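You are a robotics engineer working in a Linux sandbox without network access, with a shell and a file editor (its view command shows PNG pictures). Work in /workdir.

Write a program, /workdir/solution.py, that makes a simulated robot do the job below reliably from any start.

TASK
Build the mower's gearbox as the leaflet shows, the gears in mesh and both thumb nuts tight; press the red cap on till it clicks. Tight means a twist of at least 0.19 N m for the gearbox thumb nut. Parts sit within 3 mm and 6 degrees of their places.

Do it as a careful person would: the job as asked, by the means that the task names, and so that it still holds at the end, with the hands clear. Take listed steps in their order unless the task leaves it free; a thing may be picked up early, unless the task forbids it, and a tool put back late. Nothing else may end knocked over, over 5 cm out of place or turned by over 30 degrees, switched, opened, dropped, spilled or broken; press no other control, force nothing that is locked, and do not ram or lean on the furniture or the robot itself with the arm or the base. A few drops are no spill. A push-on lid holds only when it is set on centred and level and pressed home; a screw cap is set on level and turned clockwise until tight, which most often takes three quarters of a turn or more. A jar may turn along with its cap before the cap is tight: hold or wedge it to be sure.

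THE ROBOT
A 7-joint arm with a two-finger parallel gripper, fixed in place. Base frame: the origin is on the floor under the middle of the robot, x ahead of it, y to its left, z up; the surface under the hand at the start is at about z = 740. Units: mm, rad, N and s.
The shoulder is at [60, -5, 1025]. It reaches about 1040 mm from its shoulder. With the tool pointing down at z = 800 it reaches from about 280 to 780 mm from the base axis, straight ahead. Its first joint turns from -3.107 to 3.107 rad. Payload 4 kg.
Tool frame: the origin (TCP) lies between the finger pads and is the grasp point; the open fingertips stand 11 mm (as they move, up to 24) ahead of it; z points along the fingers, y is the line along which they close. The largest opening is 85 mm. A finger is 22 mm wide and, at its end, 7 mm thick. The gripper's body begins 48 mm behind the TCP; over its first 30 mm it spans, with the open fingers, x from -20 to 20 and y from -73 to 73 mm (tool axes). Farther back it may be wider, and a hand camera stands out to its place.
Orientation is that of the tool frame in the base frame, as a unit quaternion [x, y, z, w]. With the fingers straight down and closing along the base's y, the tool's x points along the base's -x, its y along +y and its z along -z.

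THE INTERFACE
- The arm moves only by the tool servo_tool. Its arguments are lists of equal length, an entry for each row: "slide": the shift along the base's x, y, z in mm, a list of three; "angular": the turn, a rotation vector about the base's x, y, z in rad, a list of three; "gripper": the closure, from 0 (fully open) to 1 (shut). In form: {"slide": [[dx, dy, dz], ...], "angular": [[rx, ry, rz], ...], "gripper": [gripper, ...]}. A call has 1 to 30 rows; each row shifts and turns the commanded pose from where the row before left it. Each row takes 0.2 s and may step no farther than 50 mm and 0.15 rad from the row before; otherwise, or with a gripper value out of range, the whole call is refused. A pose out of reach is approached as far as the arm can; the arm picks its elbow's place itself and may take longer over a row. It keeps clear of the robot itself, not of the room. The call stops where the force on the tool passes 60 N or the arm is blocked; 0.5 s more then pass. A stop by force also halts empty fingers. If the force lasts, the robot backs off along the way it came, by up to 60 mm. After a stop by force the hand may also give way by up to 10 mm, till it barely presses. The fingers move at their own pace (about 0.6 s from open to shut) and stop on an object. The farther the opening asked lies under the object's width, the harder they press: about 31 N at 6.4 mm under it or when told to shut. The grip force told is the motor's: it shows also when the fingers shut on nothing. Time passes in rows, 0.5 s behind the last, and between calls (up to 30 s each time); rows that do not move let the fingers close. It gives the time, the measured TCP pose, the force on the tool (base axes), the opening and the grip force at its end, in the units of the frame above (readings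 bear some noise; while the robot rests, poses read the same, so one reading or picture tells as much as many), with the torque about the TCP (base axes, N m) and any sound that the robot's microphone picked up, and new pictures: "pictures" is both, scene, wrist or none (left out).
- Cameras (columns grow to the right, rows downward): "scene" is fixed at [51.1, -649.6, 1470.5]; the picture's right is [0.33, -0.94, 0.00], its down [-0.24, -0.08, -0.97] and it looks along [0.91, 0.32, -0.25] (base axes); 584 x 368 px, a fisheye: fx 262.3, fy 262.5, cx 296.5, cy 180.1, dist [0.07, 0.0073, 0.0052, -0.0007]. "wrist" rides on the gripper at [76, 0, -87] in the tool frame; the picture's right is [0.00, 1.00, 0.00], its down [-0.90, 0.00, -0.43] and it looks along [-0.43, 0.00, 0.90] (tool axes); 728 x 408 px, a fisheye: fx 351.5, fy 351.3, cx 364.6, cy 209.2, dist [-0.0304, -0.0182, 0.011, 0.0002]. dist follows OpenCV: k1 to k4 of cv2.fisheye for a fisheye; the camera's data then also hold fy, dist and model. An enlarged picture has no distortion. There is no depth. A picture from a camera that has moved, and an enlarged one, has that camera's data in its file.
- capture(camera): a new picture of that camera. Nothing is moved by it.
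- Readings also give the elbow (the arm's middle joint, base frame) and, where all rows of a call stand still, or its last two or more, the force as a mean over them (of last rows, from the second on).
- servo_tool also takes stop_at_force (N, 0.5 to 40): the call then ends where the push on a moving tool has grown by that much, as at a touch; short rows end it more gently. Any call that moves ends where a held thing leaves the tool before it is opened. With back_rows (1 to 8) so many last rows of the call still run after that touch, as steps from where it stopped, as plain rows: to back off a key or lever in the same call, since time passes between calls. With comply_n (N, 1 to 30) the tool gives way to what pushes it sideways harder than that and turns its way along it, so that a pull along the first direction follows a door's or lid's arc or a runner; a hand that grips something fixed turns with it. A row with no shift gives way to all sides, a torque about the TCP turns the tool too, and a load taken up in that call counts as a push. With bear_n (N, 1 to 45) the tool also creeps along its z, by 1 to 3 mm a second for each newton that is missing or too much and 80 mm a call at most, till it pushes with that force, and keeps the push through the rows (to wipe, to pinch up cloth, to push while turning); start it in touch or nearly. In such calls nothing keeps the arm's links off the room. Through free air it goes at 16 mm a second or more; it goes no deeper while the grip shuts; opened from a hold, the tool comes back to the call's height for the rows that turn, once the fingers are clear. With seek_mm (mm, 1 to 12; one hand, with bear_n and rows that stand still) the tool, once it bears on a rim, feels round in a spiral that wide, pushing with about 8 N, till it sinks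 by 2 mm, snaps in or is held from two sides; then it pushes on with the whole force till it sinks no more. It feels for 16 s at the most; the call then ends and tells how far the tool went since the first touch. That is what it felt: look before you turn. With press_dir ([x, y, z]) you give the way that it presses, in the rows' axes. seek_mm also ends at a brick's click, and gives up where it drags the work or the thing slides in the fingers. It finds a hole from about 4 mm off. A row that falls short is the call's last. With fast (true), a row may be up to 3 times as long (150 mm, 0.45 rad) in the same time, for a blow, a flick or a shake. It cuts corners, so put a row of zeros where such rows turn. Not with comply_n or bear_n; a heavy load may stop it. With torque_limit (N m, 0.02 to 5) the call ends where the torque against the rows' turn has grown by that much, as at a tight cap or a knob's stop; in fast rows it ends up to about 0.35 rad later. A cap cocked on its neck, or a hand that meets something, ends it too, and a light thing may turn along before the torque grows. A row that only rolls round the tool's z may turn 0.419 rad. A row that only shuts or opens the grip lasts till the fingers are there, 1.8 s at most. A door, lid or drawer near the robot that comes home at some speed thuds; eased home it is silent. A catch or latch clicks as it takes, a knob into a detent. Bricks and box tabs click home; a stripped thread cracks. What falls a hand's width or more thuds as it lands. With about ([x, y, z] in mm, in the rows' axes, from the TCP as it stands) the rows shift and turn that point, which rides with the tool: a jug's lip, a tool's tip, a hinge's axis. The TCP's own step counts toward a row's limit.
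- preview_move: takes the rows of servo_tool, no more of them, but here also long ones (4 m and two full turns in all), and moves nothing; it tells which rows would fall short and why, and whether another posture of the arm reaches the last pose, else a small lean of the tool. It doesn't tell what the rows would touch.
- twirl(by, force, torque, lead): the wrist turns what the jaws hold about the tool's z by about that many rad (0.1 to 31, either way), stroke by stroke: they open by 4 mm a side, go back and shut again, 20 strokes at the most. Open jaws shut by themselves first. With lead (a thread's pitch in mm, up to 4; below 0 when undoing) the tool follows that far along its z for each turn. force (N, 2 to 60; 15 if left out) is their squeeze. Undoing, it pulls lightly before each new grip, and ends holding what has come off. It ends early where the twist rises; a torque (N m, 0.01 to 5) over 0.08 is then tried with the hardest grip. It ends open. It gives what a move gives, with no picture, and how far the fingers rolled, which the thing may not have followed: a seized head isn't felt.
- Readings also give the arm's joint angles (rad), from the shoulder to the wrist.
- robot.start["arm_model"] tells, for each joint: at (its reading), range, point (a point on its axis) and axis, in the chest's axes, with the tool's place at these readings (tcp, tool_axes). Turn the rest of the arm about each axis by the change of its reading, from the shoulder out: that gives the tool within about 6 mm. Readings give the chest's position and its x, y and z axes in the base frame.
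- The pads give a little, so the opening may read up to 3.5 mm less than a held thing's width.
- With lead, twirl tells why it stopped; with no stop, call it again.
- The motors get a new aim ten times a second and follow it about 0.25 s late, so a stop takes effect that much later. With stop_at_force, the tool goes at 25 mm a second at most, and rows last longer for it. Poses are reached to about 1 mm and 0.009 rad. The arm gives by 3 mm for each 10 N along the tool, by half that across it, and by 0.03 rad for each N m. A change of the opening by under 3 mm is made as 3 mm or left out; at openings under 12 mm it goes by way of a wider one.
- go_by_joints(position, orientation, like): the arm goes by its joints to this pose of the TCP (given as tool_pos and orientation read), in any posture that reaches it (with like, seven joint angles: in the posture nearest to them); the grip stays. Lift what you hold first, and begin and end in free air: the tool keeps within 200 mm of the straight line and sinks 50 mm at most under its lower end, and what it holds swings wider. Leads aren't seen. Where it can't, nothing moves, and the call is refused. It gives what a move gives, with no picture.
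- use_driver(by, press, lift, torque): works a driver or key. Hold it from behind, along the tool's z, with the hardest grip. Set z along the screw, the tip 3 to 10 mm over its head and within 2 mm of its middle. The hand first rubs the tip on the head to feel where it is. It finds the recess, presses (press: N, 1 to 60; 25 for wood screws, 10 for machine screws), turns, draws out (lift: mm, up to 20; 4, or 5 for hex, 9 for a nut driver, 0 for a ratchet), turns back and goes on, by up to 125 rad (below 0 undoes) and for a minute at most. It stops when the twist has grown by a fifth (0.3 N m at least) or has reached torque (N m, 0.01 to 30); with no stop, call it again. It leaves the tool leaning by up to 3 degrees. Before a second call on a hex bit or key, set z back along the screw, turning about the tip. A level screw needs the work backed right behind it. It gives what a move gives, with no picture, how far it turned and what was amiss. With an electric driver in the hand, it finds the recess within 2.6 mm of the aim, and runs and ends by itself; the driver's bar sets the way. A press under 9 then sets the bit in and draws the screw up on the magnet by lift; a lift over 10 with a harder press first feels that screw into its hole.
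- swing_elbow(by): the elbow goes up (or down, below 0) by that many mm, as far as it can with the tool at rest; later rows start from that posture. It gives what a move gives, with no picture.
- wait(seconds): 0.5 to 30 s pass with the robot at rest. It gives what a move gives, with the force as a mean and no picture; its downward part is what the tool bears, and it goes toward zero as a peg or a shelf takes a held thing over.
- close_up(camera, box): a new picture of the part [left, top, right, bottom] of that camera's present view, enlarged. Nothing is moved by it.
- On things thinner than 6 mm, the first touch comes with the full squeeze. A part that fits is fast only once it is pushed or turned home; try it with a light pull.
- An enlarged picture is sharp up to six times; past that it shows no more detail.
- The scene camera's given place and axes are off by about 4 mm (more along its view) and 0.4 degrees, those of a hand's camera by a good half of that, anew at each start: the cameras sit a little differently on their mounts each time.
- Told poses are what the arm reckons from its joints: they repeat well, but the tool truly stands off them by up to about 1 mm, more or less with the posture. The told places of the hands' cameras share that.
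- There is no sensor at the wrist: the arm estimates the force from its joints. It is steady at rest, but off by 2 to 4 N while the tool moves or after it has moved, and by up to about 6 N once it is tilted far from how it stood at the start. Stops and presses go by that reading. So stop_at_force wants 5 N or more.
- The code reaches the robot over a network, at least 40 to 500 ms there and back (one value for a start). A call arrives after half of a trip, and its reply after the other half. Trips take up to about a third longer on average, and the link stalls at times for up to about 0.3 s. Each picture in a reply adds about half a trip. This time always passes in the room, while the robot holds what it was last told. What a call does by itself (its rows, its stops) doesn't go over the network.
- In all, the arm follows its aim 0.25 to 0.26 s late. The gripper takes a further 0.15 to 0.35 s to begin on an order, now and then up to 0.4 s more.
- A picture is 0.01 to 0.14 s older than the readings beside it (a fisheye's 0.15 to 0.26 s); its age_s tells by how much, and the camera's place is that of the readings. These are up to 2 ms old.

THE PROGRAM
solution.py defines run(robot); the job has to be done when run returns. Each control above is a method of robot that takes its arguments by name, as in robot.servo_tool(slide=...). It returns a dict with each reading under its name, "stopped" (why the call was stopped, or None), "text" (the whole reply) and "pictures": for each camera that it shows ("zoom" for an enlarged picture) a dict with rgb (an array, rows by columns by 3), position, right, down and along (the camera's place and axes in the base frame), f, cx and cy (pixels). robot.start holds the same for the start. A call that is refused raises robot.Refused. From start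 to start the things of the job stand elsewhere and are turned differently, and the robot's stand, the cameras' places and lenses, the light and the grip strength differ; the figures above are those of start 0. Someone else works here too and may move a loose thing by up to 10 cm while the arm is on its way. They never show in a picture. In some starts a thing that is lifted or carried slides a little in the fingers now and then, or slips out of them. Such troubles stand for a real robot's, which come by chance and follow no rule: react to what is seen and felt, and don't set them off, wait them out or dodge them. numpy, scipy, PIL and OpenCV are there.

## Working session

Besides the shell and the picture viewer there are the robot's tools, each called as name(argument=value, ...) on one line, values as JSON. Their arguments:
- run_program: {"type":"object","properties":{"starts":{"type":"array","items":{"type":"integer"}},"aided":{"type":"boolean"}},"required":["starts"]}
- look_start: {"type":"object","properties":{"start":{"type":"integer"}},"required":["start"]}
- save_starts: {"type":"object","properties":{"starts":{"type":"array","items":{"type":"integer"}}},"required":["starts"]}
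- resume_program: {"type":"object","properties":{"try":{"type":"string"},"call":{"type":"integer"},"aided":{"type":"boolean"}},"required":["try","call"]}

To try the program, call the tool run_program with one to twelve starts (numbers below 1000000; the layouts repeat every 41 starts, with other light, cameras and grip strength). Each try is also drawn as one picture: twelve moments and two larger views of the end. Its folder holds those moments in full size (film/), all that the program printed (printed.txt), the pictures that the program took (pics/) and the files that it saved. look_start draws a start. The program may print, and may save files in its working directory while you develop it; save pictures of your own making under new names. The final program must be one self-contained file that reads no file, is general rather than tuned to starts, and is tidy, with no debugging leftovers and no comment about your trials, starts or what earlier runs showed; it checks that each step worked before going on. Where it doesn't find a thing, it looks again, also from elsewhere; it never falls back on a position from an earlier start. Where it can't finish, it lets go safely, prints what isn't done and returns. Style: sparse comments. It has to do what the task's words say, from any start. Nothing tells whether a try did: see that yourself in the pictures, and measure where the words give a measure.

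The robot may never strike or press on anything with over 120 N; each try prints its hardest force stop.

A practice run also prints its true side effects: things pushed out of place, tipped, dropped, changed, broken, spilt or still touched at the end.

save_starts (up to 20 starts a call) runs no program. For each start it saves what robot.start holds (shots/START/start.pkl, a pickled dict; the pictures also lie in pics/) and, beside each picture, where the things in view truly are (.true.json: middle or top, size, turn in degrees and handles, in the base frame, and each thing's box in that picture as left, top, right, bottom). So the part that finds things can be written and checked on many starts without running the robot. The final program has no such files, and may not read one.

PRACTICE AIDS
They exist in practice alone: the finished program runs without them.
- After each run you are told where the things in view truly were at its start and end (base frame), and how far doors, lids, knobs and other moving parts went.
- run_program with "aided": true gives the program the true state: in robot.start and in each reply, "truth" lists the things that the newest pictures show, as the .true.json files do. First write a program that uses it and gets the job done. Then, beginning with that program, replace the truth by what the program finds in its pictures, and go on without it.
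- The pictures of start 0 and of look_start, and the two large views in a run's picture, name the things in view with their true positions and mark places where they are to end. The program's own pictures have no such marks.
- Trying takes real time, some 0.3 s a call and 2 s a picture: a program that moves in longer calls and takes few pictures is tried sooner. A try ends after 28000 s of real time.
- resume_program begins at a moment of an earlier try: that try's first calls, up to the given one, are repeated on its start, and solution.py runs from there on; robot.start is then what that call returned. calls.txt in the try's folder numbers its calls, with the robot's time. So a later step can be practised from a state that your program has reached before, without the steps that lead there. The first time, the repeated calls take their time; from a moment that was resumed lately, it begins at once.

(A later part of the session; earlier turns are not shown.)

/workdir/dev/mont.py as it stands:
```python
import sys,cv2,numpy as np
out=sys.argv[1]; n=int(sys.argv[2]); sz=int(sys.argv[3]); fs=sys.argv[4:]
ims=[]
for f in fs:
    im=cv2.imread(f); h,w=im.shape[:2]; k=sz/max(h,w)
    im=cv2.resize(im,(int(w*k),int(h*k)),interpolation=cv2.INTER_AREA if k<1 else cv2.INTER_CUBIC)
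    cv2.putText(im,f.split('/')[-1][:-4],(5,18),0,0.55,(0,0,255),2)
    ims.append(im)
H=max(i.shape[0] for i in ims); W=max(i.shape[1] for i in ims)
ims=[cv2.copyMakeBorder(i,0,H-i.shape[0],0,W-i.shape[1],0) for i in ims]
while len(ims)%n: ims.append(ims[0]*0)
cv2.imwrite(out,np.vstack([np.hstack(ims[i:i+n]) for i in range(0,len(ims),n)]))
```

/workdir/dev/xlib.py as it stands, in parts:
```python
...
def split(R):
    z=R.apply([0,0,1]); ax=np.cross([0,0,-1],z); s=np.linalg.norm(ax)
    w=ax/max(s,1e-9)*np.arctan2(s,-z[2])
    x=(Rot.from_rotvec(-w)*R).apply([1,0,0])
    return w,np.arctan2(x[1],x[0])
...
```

View /workdir/dev/a.png

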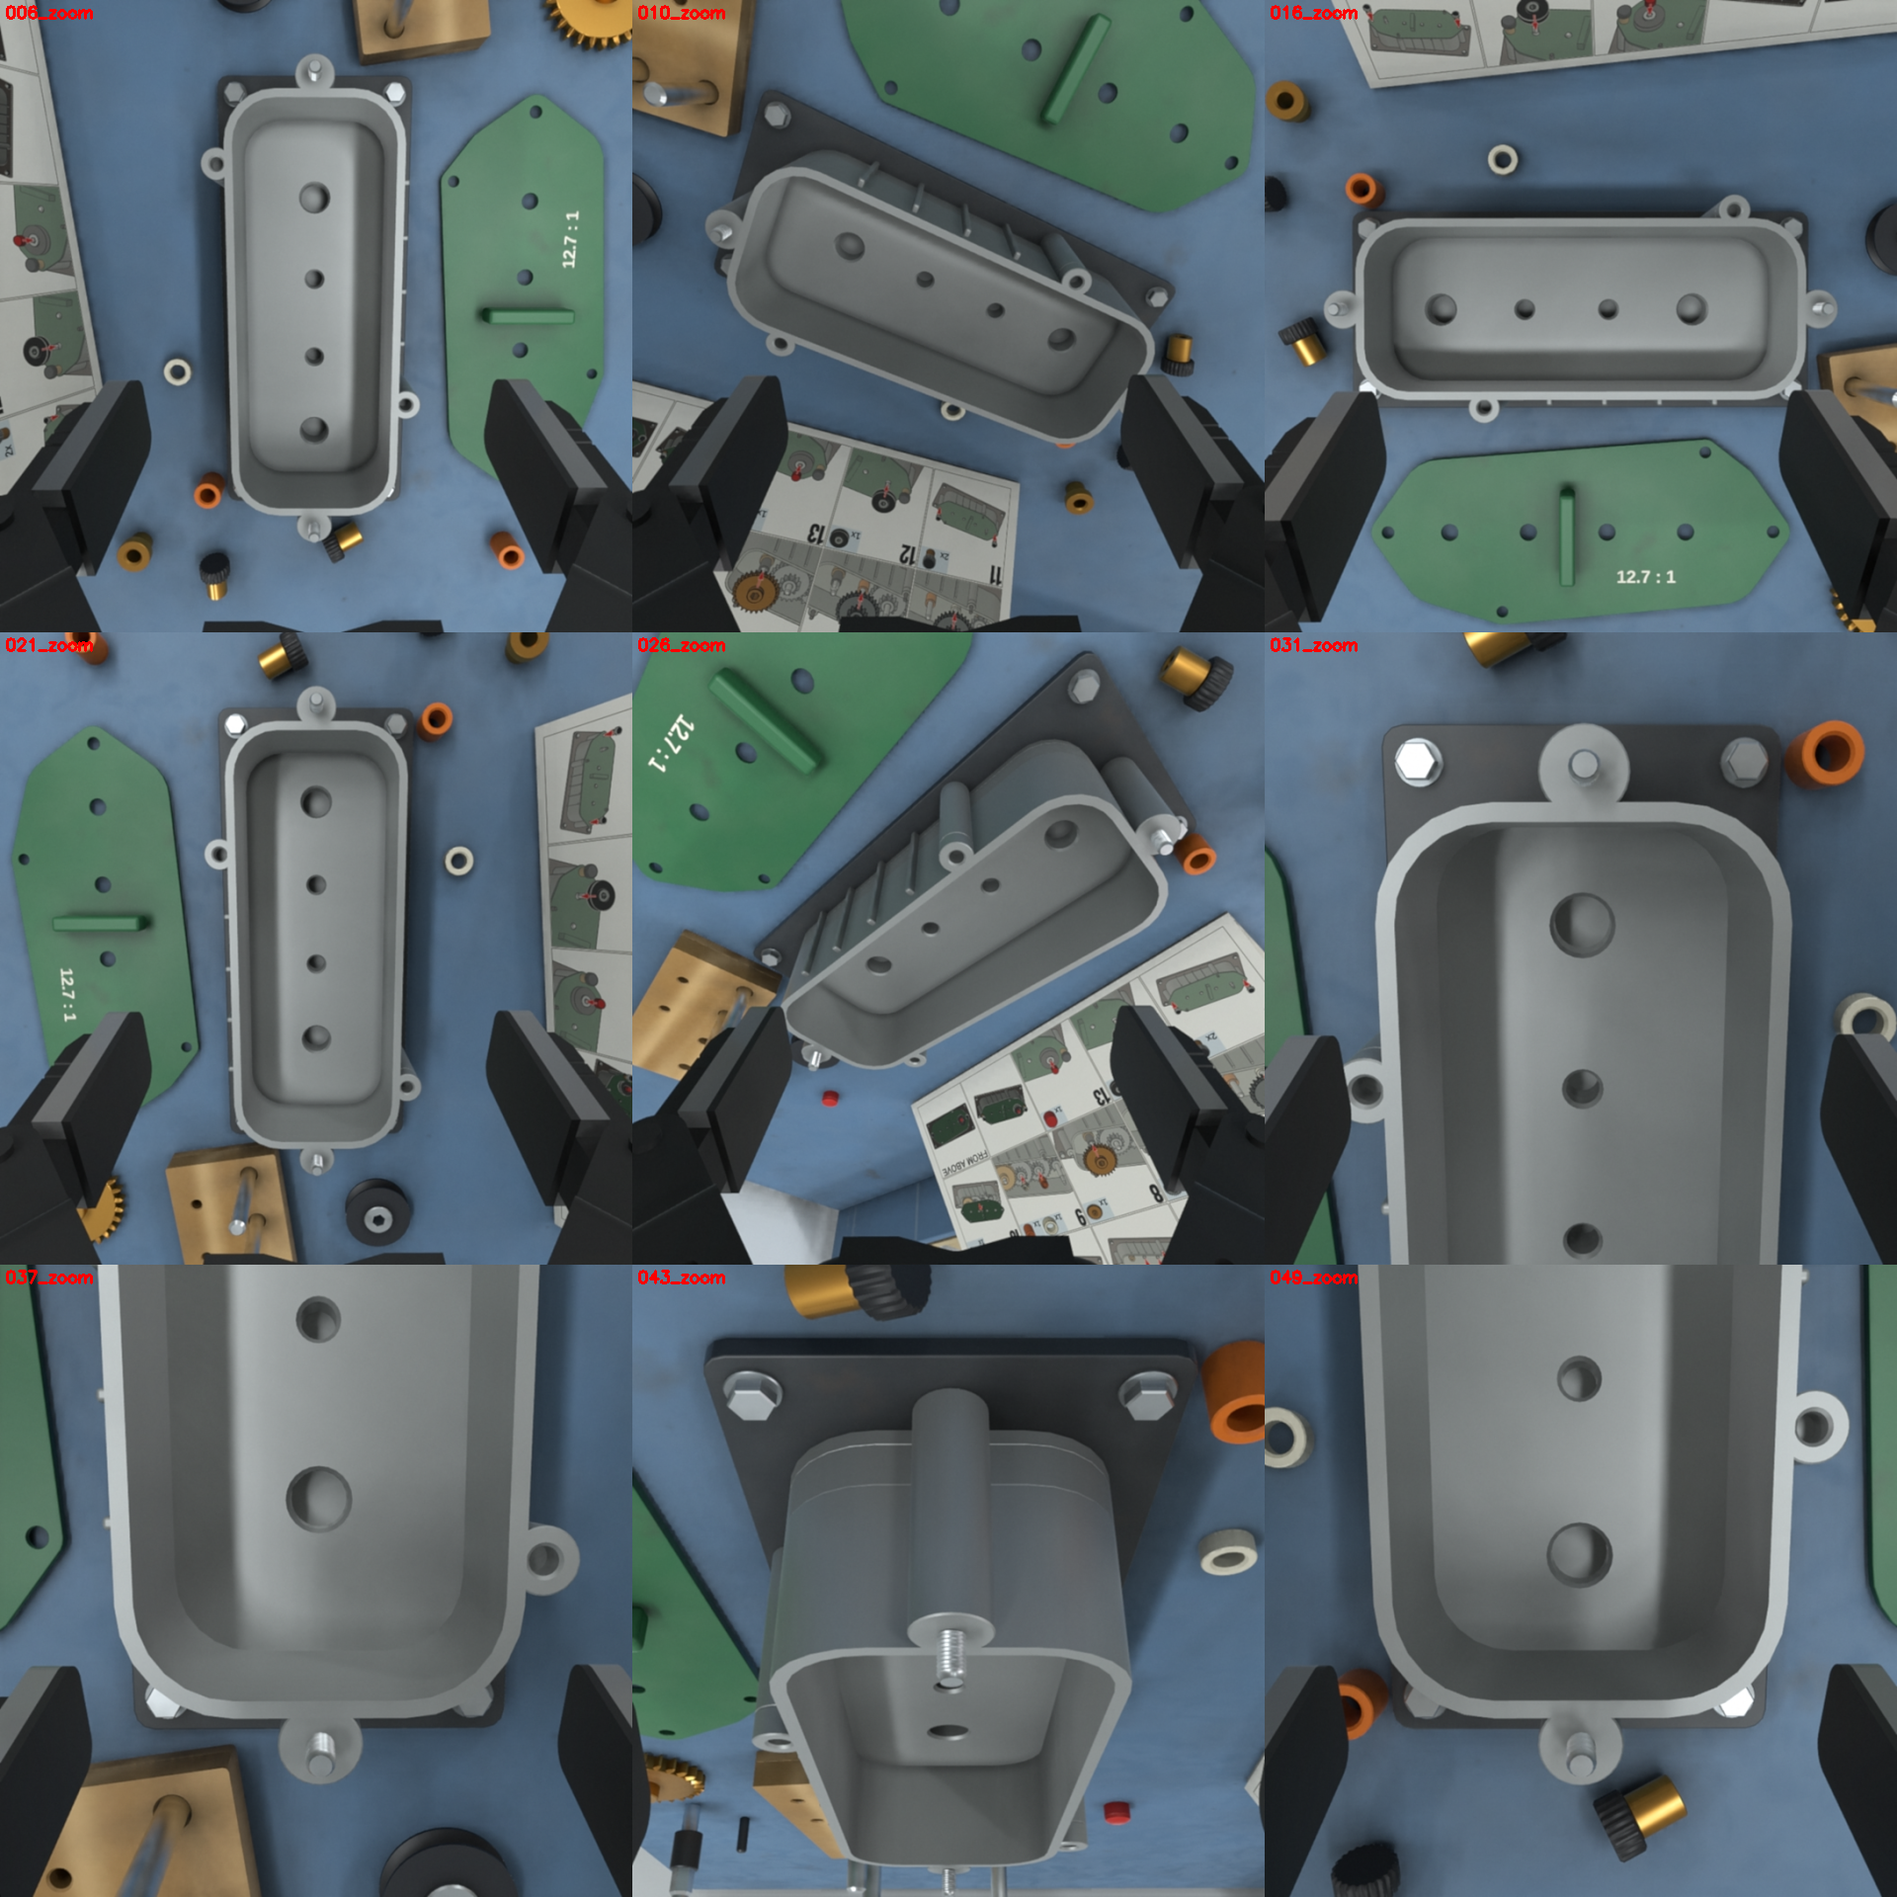

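View /workdir/dev/b.png

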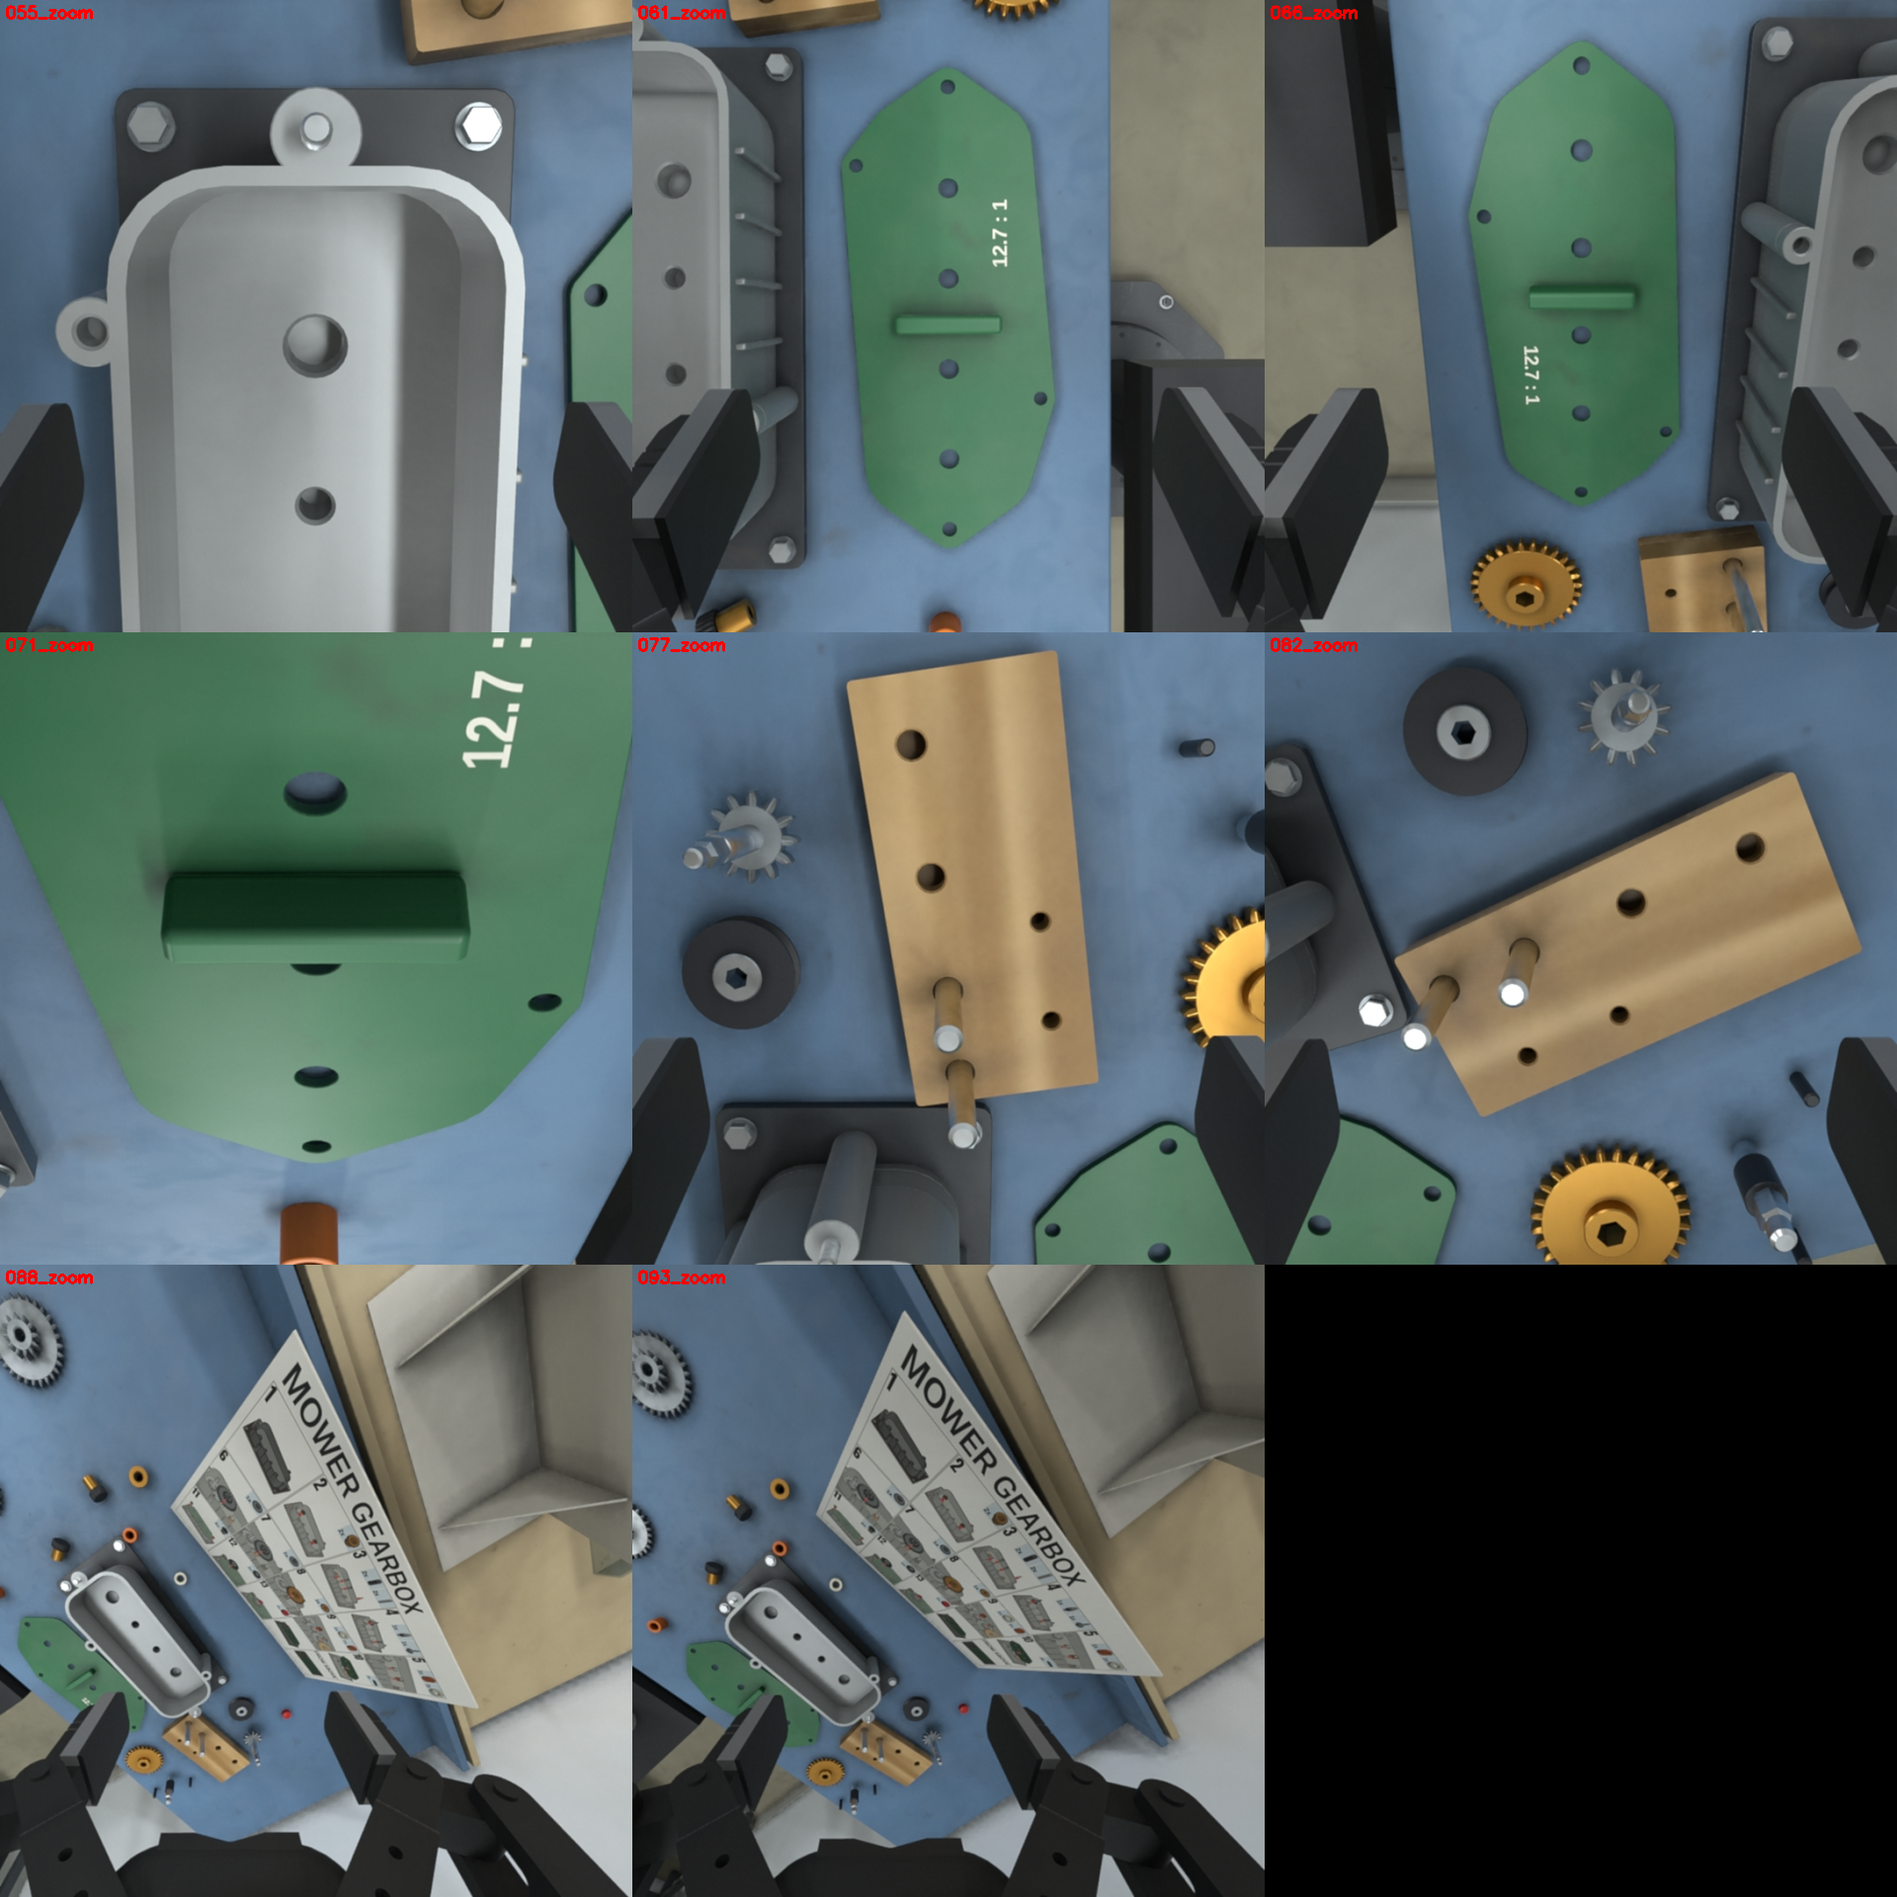

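View /workdir/dev/c.png

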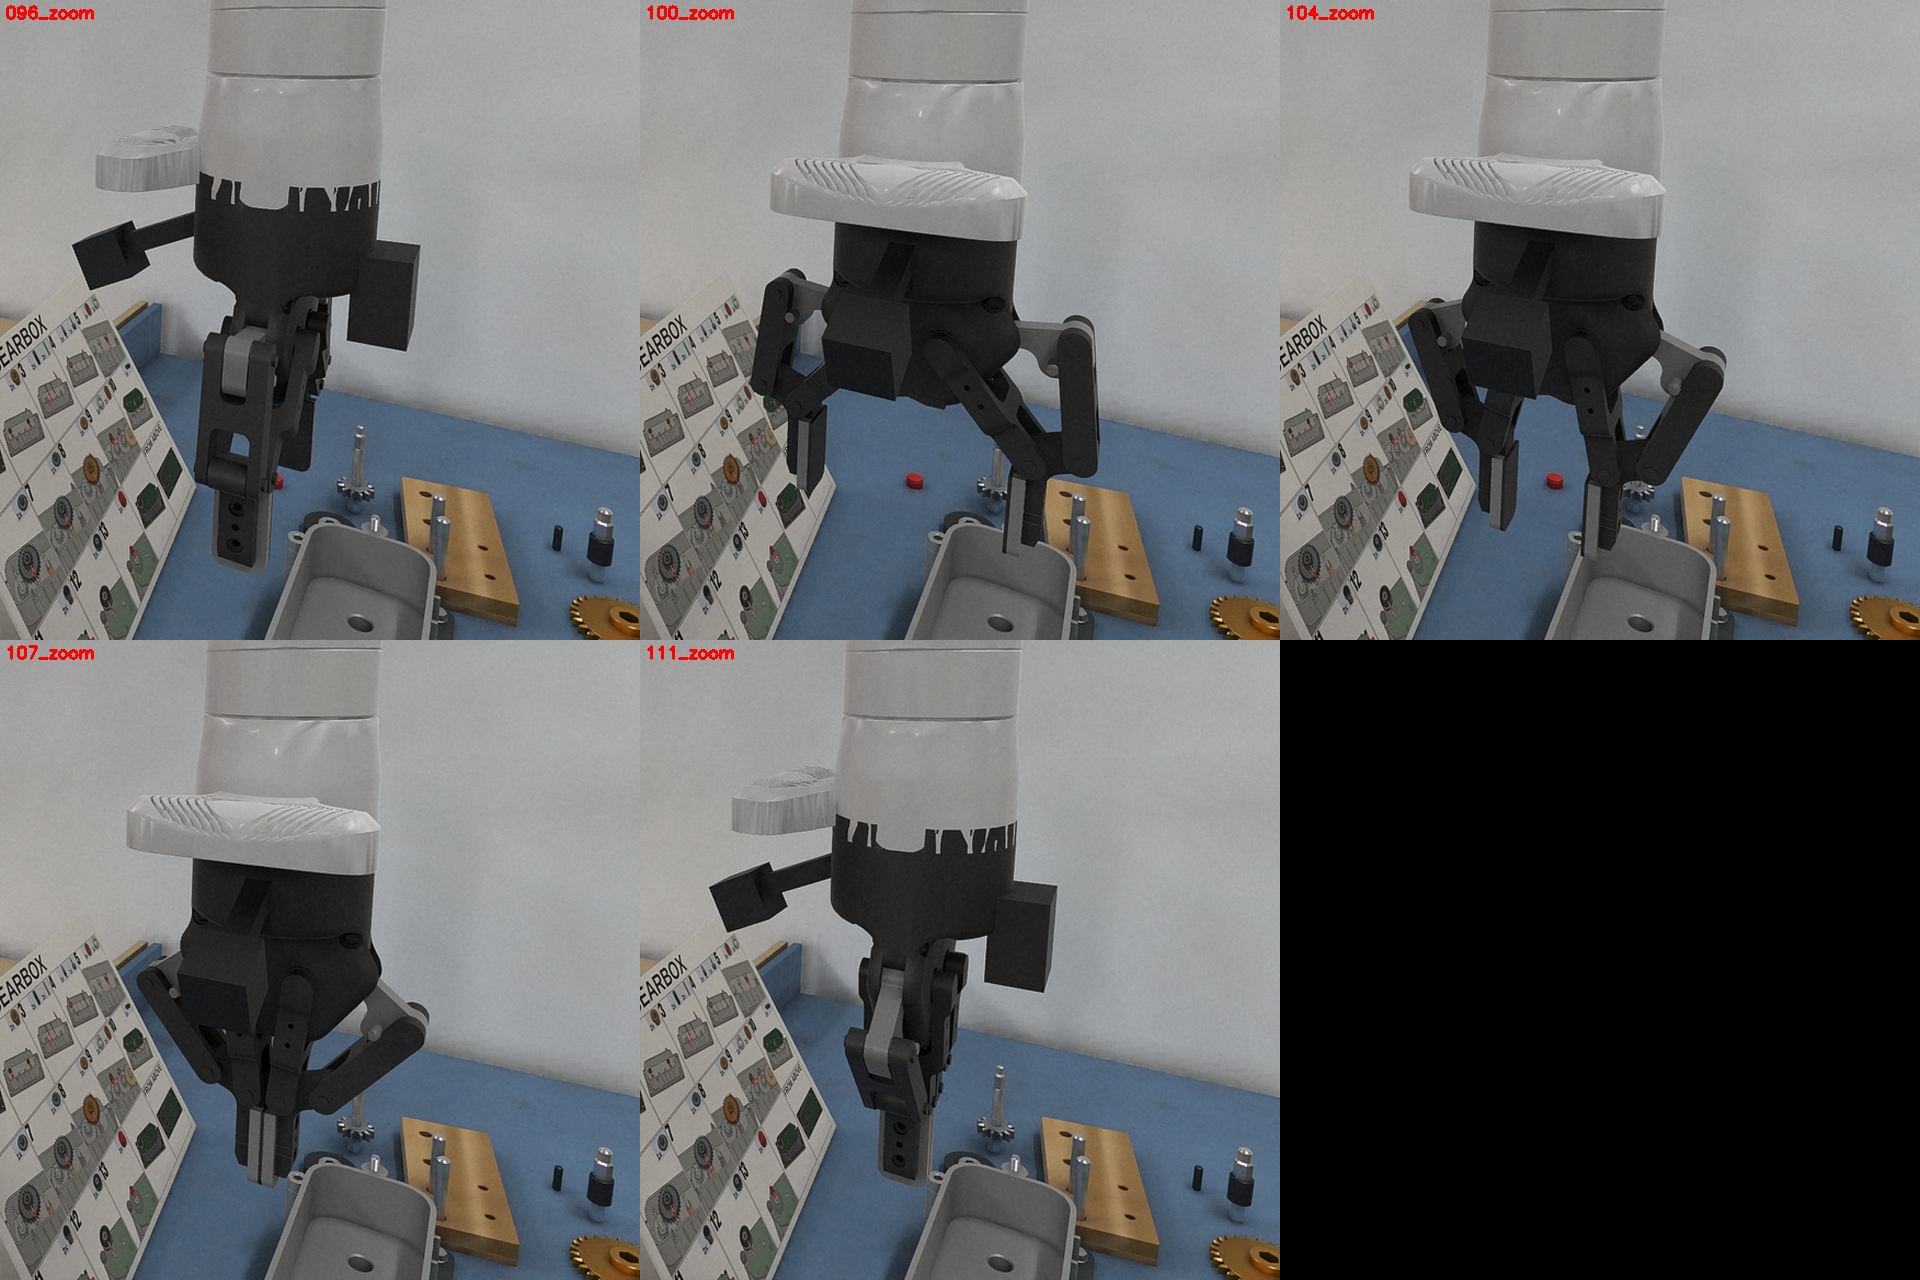

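```bash
cd /workdir
cat > dev/tri.py <<'E'
import pickle,numpy as np
np.set_printoptions(precision=1,suppress=True)
def load(f): return pickle.load(open(f,'rb'))
def ray(p,u,k=728/640):
    d=p['right']*((u[0]*k-p['cx'])/p['f'])+p['down']*((u[1]*k-p['cy'])/p['f'])+p['along']
    return p['position'],d/np.linalg.norm(d)
def tri(obs):
    A=np.zeros((3,3));b=np.zeros(3)
    for o,d in obs: M=np.eye(3)-np.outer(d,d);A+=M;b+=M@o
    X=np.linalg.solve(A,b)
    return X,np.array([np.linalg.norm(np.cross(X-o,d)) for o,d in obs])
def onz(p,u,z,k=728/640):
    o,d=ray(p,u,k); return o+d*(z-o[2])/d[2]
if __name__=='__main__':
    H={i:load(f'runs/009_start24/h{i}.pkl')['pic'] for i in range(17)}
    P=dict(hin={0:(318,435),2:(178,313),3:(320,171),4:(434,204),1:(434,343)},h2={0:(318,360),2:(263,313),3:(320,255),4:(362,255),1:(368,314)},h3={0:(318,282),2:(347,313),3:(320,334),4:(302,299),1:(296,282)},hout={0:(318,200),2:(432,313),3:(320,410),4:(249,336),1:(220,249)},
     dnear={0:(411,409),2:(222,413),3:(222,224),4:(328,226),1:(449,285)},dfar={0:(218,165),2:(475,211),3:(412,459),4:(286,432),1:(150,347)},
     stin={0:(318,538),2:(71,313),3:(320,70),4:(540,219),7:(323,421)},stout={0:(319,67),2:(570,313),3:(321,537),4:(184,436),1:(89,237)},
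     bolt={3:(238,94),4:(458,54),1:(533,301),5:(156,132)},
     lbl={15:(173,246),3:(542,96),4:(604,284),1:(391,489),2:(110,88)},lbr={15:(309,415),4:(282,476)},ltl={15:(299,66),16:(276,47)},ltr={15:(483,448),16:(536,416)},
     c0={10:(321,535),11:(321,66),2:(124,539)},c1={10:(320,464),11:(321,152),2:(187,539)},c2={10:(320,373),11:(321,251),2:(267,539)},c3={10:(320,281),11:(320,339),2:(346,538),12:(319,163)},c4={10:(320,190),11:(320,418),2:(426,538)},c5={10:(319,88),11:(320,498),2:(514,538)},
     cdn={10:(413,403),11:(222,219),2:(240,619),12:(551,374)},cdf={10:(226,167),11:(406,437),2:(446,458)},
     hA={10:(268,337),12:(165,334)},hB={10:(373,336),12:(474,334)},
     b1={13:(217,50),14:(536,142)},b2={13:(430,18),14:(604,322)},b3={13:(472,455),14:(221,491)},b4={13:(289,479),14:(132,331)},
     bh1={13:(282,113),14:(492,218)},bh2={13:(302,248),14:(371,273)},bh3={13:(319,363),14:(262,324)},bh4={13:(332,445),14:(182,360)},bd1={13:(412,292),14:(359,387)},bd2={13:(424,392),14:(266,429)},pt={13:(319,411),14:(251,365)})
    for n,o in P.items():
        X,e=tri([ray(H[i],u) for i,u in o.items()]); print(n,X,e)
    print('plate',onz(H[5],(117,92),748),onz(H[5],(524,92),748),onz(H[9],(115,88),748),onz(H[9],(522,88),748))
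    for z in (826,):
        print('rim',[onz(H[2],u,z) for u in [(92,313),(101,313),(539,313),(548,313),(320,221),(320,230),(320,396),(320,404)]])
    print('cover',[onz(H[10],u,745) for u in [(319,67),(394,118),(404,135),(428,403),(404,492),(392,509),(321,556),(250,510),(236,492),(211,167),(243,122)]])
    print('bench',onz(H[10],(484,10),740),onz(H[10],(484,400),740))
E
python3 dev/tri.py
```

```text
hin [471.6 -67.9 753.2] [3.1 4.6 5.3 2.8 2.1]
h2 [ 471.3 -130.4  753.6] [3.3 4.7 5.  2.8 1.7]
h3 [ 471.2 -192.6  753.7] [3.3 4.7 5.4 3.  2. ]
hout [ 471.  -255.1  753.6] [3.1 4.8 5.4 3.1 1.5]
dnear [ 408.  -109.5  813.5] [3.4 3.9 4.8 2.2 1.4]
dfar [ 535.3 -270.9  811.6] [3.2 4.6 4.9 2.6 1. ]
stin [470.8 -23.  833.4] [6.2 4.6 4.3 1.5 2.7]
stout [ 471.  -324.7  822.9] [4.3 3.8 6.3 2.4 1. ]
bolt [407.3  -7.9 740.8] [3.4 2.  2.5 0.4]
lbl [642.5  -9.  733.9] [3.9 4.4 1.4 4.3 6.5]
lbr [ 684.  -432.8  730.8] [4. 4.]
ltl [796.9  10.4 992. ] [0.1 0.1]
ltr [ 849.2 -443.7  977.4] [0.3 0.3]
c0 [299.1 -17.9 723.6] [3.8 1.3 2.5]
c1 [299.3 -67.8 724.5] [3.9 1.5 2.4]
c2 [ 299.2 -131.1  725.2] [3.8 1.4 2.5]
c3 [ 300.2 -191.8  736.4] [5.8 3.9 2.7 2.4]
c4 [ 298.7 -257.3  724.5] [4.3 1.5 3. ]
c5 [ 299.  -326.5  726.8] [4.7 1.8 3.3]
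cdn [ 237.9 -109.7  735.8] [5.3 3.7 2.2 2.2]
cdf [ 362.9 -272.4  727.2] [4.7 1.9 2.9]
hA [ 333.5 -160.9  761.2] [0.2 0.2]
hB [ 266.6 -161.2  761.8] [0.5 0.5]
b1 [ 465.8 -561.3  744.3] [0.8 0.8]
b2 [ 368.1 -575.9  737.1] [0.6 0.6]
b3 [ 339.5 -360.5  742.2] [0.6 0.6]
b4 [ 435.9 -346.8  742.1] [0.6 0.6]
bh1 [ 436.8 -533.8  740.3] [0.7 0.7]
bh2 [ 428.  -469.8  739.6] [0.5 0.5]
bh3 [ 419.6 -410.2  739.9] [0.9 0.9]
bh4 [ 413.1 -364.3  737.7] [0.5 0.5]
bd1 [ 373.  -447.4  740.2] [0.9 0.9]
bd2 [ 365.2 -394.4  739.9] [1. 1.]
pt [ 419.4 -410.9  809. ] [0.7 0.7]
plate [395.4   5.8 748. ] [543.3   5.5 748. ] [ 543.6 -348.6  748. ] [ 395.9 -348.5  748. ]
rim [array([475.3, -31.4, 826. ]), array([475.3, -36.9, 826. ]), array([ 474.8, -305. ,  826. ]), array([ 474.8, -310.5,  826. ]), array([ 531.3, -171.1,  826. ]), array([ 525.8, -171.1,  826. ]), array([ 424.2, -170.9,  826. ]), array([ 419.3, -170.9,  826. ])]
cover [array([ 300.5, -337.8,  745. ]), array([ 251.2, -304.1,  745. ]), array([ 244.7, -292.9,  745. ]), array([ 229.5, -116.3,  745. ]), array([245.6, -57.7, 745. ]), array([253.6, -46.5, 745. ]), array([300.5, -15.7, 745. ]), array([347.2, -46.3, 745. ]), array([356.4, -58.2, 745. ]), array([ 371.8, -272.3,  745. ]), array([ 350.6, -301.8,  745. ])]
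bench [ 190.3 -377.6  740. ] [ 191.2 -117.4  740. ]
```

```bash
cd /workdir; cat > dev/ba.py <<'E'
import re,sys
sys.path.insert(0,'dev')
from tri import *
from scipy.optimize import least_squares
from scipy.spatial.transform import Rotation as Rot
np.set_printoptions(precision=2,suppress=True,linewidth=160)
src=open('dev/tri.py').read()
H={i:load(f'runs/009_start24/h{i}.pkl')['pic'] for i in range(17)}
exec(src[src.index('P=dict'):src.index('    for n,o in P')])
for i,u in dict(hin={5:(321,296),8:(318,294)},h2={5:(322,462),8:(318,115)},h3={5:(322,614),6:(322,55),9:(319,512)},hout={6:(323,237),9:(319,350)},dnear={5:(102,463),8:(557,163)},dfar={6:(551,298),9:(92,335)},stin={5:(323,134),8:(321,506)},stout={6:(325,506),9:(320,130)}).items(): P[i].update(u)
names=list(P)
X0=np.array([tri([ray(H[i],u) for i,u in P[n].items()])[0] for n in names])
def cam(p,c):
    R=np.array([p['right'],p['down'],p['along']]).T
    q=dict(p); q['position']=p['position']+R@c[:3]; R=R@Rot.from_rotvec(c[3:6]/100).as_matrix()
    q['right'],q['down'],q['along']=R.T; q['f']=p['f']*(1+c[6]/100); return q
def res(v,fw):
    c=v[:7]; X=v[7:].reshape(-1,3); C={i:cam(p,c) for i,p in H.items()}; r=[]
    for n,x in zip(names,X):
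        for i,u in P[n].items():
            q=C[i]; d=x-q['position']; z=d@q['along']
            r+=[(d@q['right']/z*q['f']+q['cx']-(u[0]+.5)*728/640+.5),(d@q['down']/z*q['f']+q['cy']-(u[1]+.5)*728/640+.5)]
    return np.r_[r,c[6]*fw]
for fw in (100,0.01):
    s=least_squares(res,np.r_[np.zeros(7),X0.ravel()],args=(fw,),loss='soft_l1')
    print(s.x[:7],np.sqrt(np.mean(s.fun**2)))
    J=s.jac; print(np.sqrt(np.diag(np.linalg.inv(J.T@J)))[:7])
for n,x in zip(names,s.x[7:].reshape(-1,3)): print(n,x)
C={i:cam(p,s.x[:7]) for i,p in H.items()}
pickle.dump(s.x[:7],open('dev/cal24.pkl','wb'))
H=C
exec('\n'.join(l[4:] for l in src[src.index("    print('plate'"):].split('\n')))
E
python3 dev/ba.py
```

```text
[-1.01  2.83  1.32 -0.74  0.49  0.11 -0.  ] 0.9413365960150168
[0.18 0.26 0.5  0.08 0.06 0.1  0.01]
[-1.01  2.8   3.07 -0.74  0.5   0.14 -0.57] 0.9171452012167242
[0.18 0.26 1.41 0.08 0.06 0.1  0.42]
hin [469.68 -71.24 768.08]
h2 [ 469.56 -131.42  768.43]
h3 [ 469.48 -191.09  768.66]
hout [ 469.41 -251.12  768.6 ]
dnear [ 408.42 -111.07  824.47]
dfar [ 530.56 -266.29  824.25]
stin [469.51 -24.72 839.73]
stout [ 469.35 -318.44  835.74]
bolt [410.04 -13.26 750.04]
lbl [637.83 -14.28 744.74]
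lbr [ 682.52 -432.36  742.21]
ltl [ 789.37    2.96 1001.15]
ltr [ 833.55 -420.41 1002.13]
c0 [299.68 -23.72 744.77]
c1 [299.75 -70.9  745.08]
c2 [ 299.61 -131.05  745.46]
c3 [ 299.54 -191.05  745.55]
c4 [ 298.97 -251.52  743.93]
c5 [ 299.18 -317.77  745.7 ]
cdn [ 238.89 -110.67  745.08]
cdf [ 360.23 -266.33  745.49]
hA [ 333.68 -155.51  762.97]
hB [ 265.77 -155.75  763.59]
b1 [ 462.14 -553.44  767.26]
b2 [ 371.48 -566.62  763.13]
b3 [ 344.35 -366.13  766.49]
b4 [ 434.42 -353.44  766.06]
bh1 [ 435.09 -527.73  763.98]
bh2 [ 426.94 -468.12  763.24]
bh3 [ 419.14 -412.49  763.56]
bh4 [ 413.05 -369.73  761.99]
bd1 [ 375.7  -447.23  764.33]
bd2 [ 368.4  -397.68  763.97]
pt [ 419.19 -412.79  826.41]
plate [396.25   0.59 748.  ] [543.25   0.27 748.  ] [ 542.69 -343.41  748.  ] [ 395.85 -343.28  748.  ]
rim [array([470.1 , -32.78, 826.  ]), array([470.09, -38.26, 826.  ]), array([ 469.16, -305.55,  826.  ]), array([ 469.14, -311.06,  826.  ]), array([ 525.62, -171.91,  826.  ]), array([ 520.15, -171.89,  826.  ]), array([ 418.86, -171.54,  826.  ]), array([ 413.96, -171.52,  826.  ])]
cover [array([ 299.37, -331.27,  745.  ]), array([ 250.41, -297.89,  745.  ]), array([ 243.89, -286.76,  745.  ]), array([ 228.8 , -110.63,  745.  ]), array([244.89, -51.9 , 745.  ]), array([252.87, -40.71, 745.  ]), array([299.92,  -9.97, 745.  ]), array([346.52, -40.85, 745.  ]), array([355.64, -52.82, 745.  ]), array([ 370.41, -266.29,  745.  ]), array([ 349.29, -295.57,  745.  ])]
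bench [ 189.65 -370.83  740.  ] [ 190.36 -111.6   740.  ]
```

```bash
cd /workdir
cat > dev/rect.py <<'E'
import sys; sys.path.insert(0,'dev')
from tri import *
import cv2
from scipy.spatial.transform import Rotation as Rot
c=load('dev/cal24.pkl').copy(); c[2]=1.8; c[6]=-0.15
def cam(p,c=c):
    R=np.array([p['right'],p['down'],p['along']]).T
    q=dict(p); q['position']=p['position']+R@c[:3]; R=R@Rot.from_rotvec(c[3:6]/100).as_matrix()
    q['right'],q['down'],q['along']=R.T; q['f']=p['f']*(1+c[6]/100); return q
def proj(q,P):
    d=P-q['position']; z=d@q['along']
    return np.stack([d@q['right']/z*q['f']+q['cx'],d@q['down']/z*q['f']+q['cy']],-1)
if __name__=='__main__':
    out=[]
    for n,T,rad,z0,z1,k in [('out',[273,-488],14,-6,86,10),('inp',[507,-486],24,-6,114,7.66),('bush',[420,303],16,-8,30,10),('pulley',[523,-417],30,-12,34,8),('dgear',[396,168],47,-10,36,5),('bgear',[256,-406],47,-10,36,5)]:
        q=cam(load(f'runs/007_start24/{n}1.pkl')['pic'])
        T=np.array(T+[740.]); d=T-q['position']; e=np.cross(d,[0,0,1]); e/=np.linalg.norm(e)
        a,z=np.meshgrid(np.arange(-rad,rad,1/k),np.arange(z1,z0,-1/k))
        uv=proj(q,T+a[...,None]*e+z[...,None]*np.array([0,0,1])).astype(np.float32)
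        im=cv2.remap((255*(q['rgb'][:,:,::-1]/255)**0.7).astype(np.uint8),uv[...,0],uv[...,1],cv2.INTER_CUBIC)
        for zz in range(0,z1,2):
            y=int((z1-zz)*k); cv2.line(im,(0,y),(14 if zz%10==0 else 6,y),(0,255,255),1); cv2.line(im,(im.shape[1]-(14 if zz%10==0 else 6),y),(im.shape[1],y),(0,255,255),1)
            if zz%10==0: cv2.putText(im,str(zz),(15,y+4),0,0.4,(0,255,255),1)
        out.append(im)
    W=np.zeros((925,1600,3),np.uint8)
    for im,(x,y) in zip(out,[(0,0),(285,0),(660,0),(660,400),(1130,0),(1130,260)]):
        W[y:y+im.shape[0],x:x+im.shape[1]]=im[:925-y,:1600-x]
    cv2.imwrite('dev/a.png',W)
E
python3 dev/rect.py
```

```text
(no output)
```

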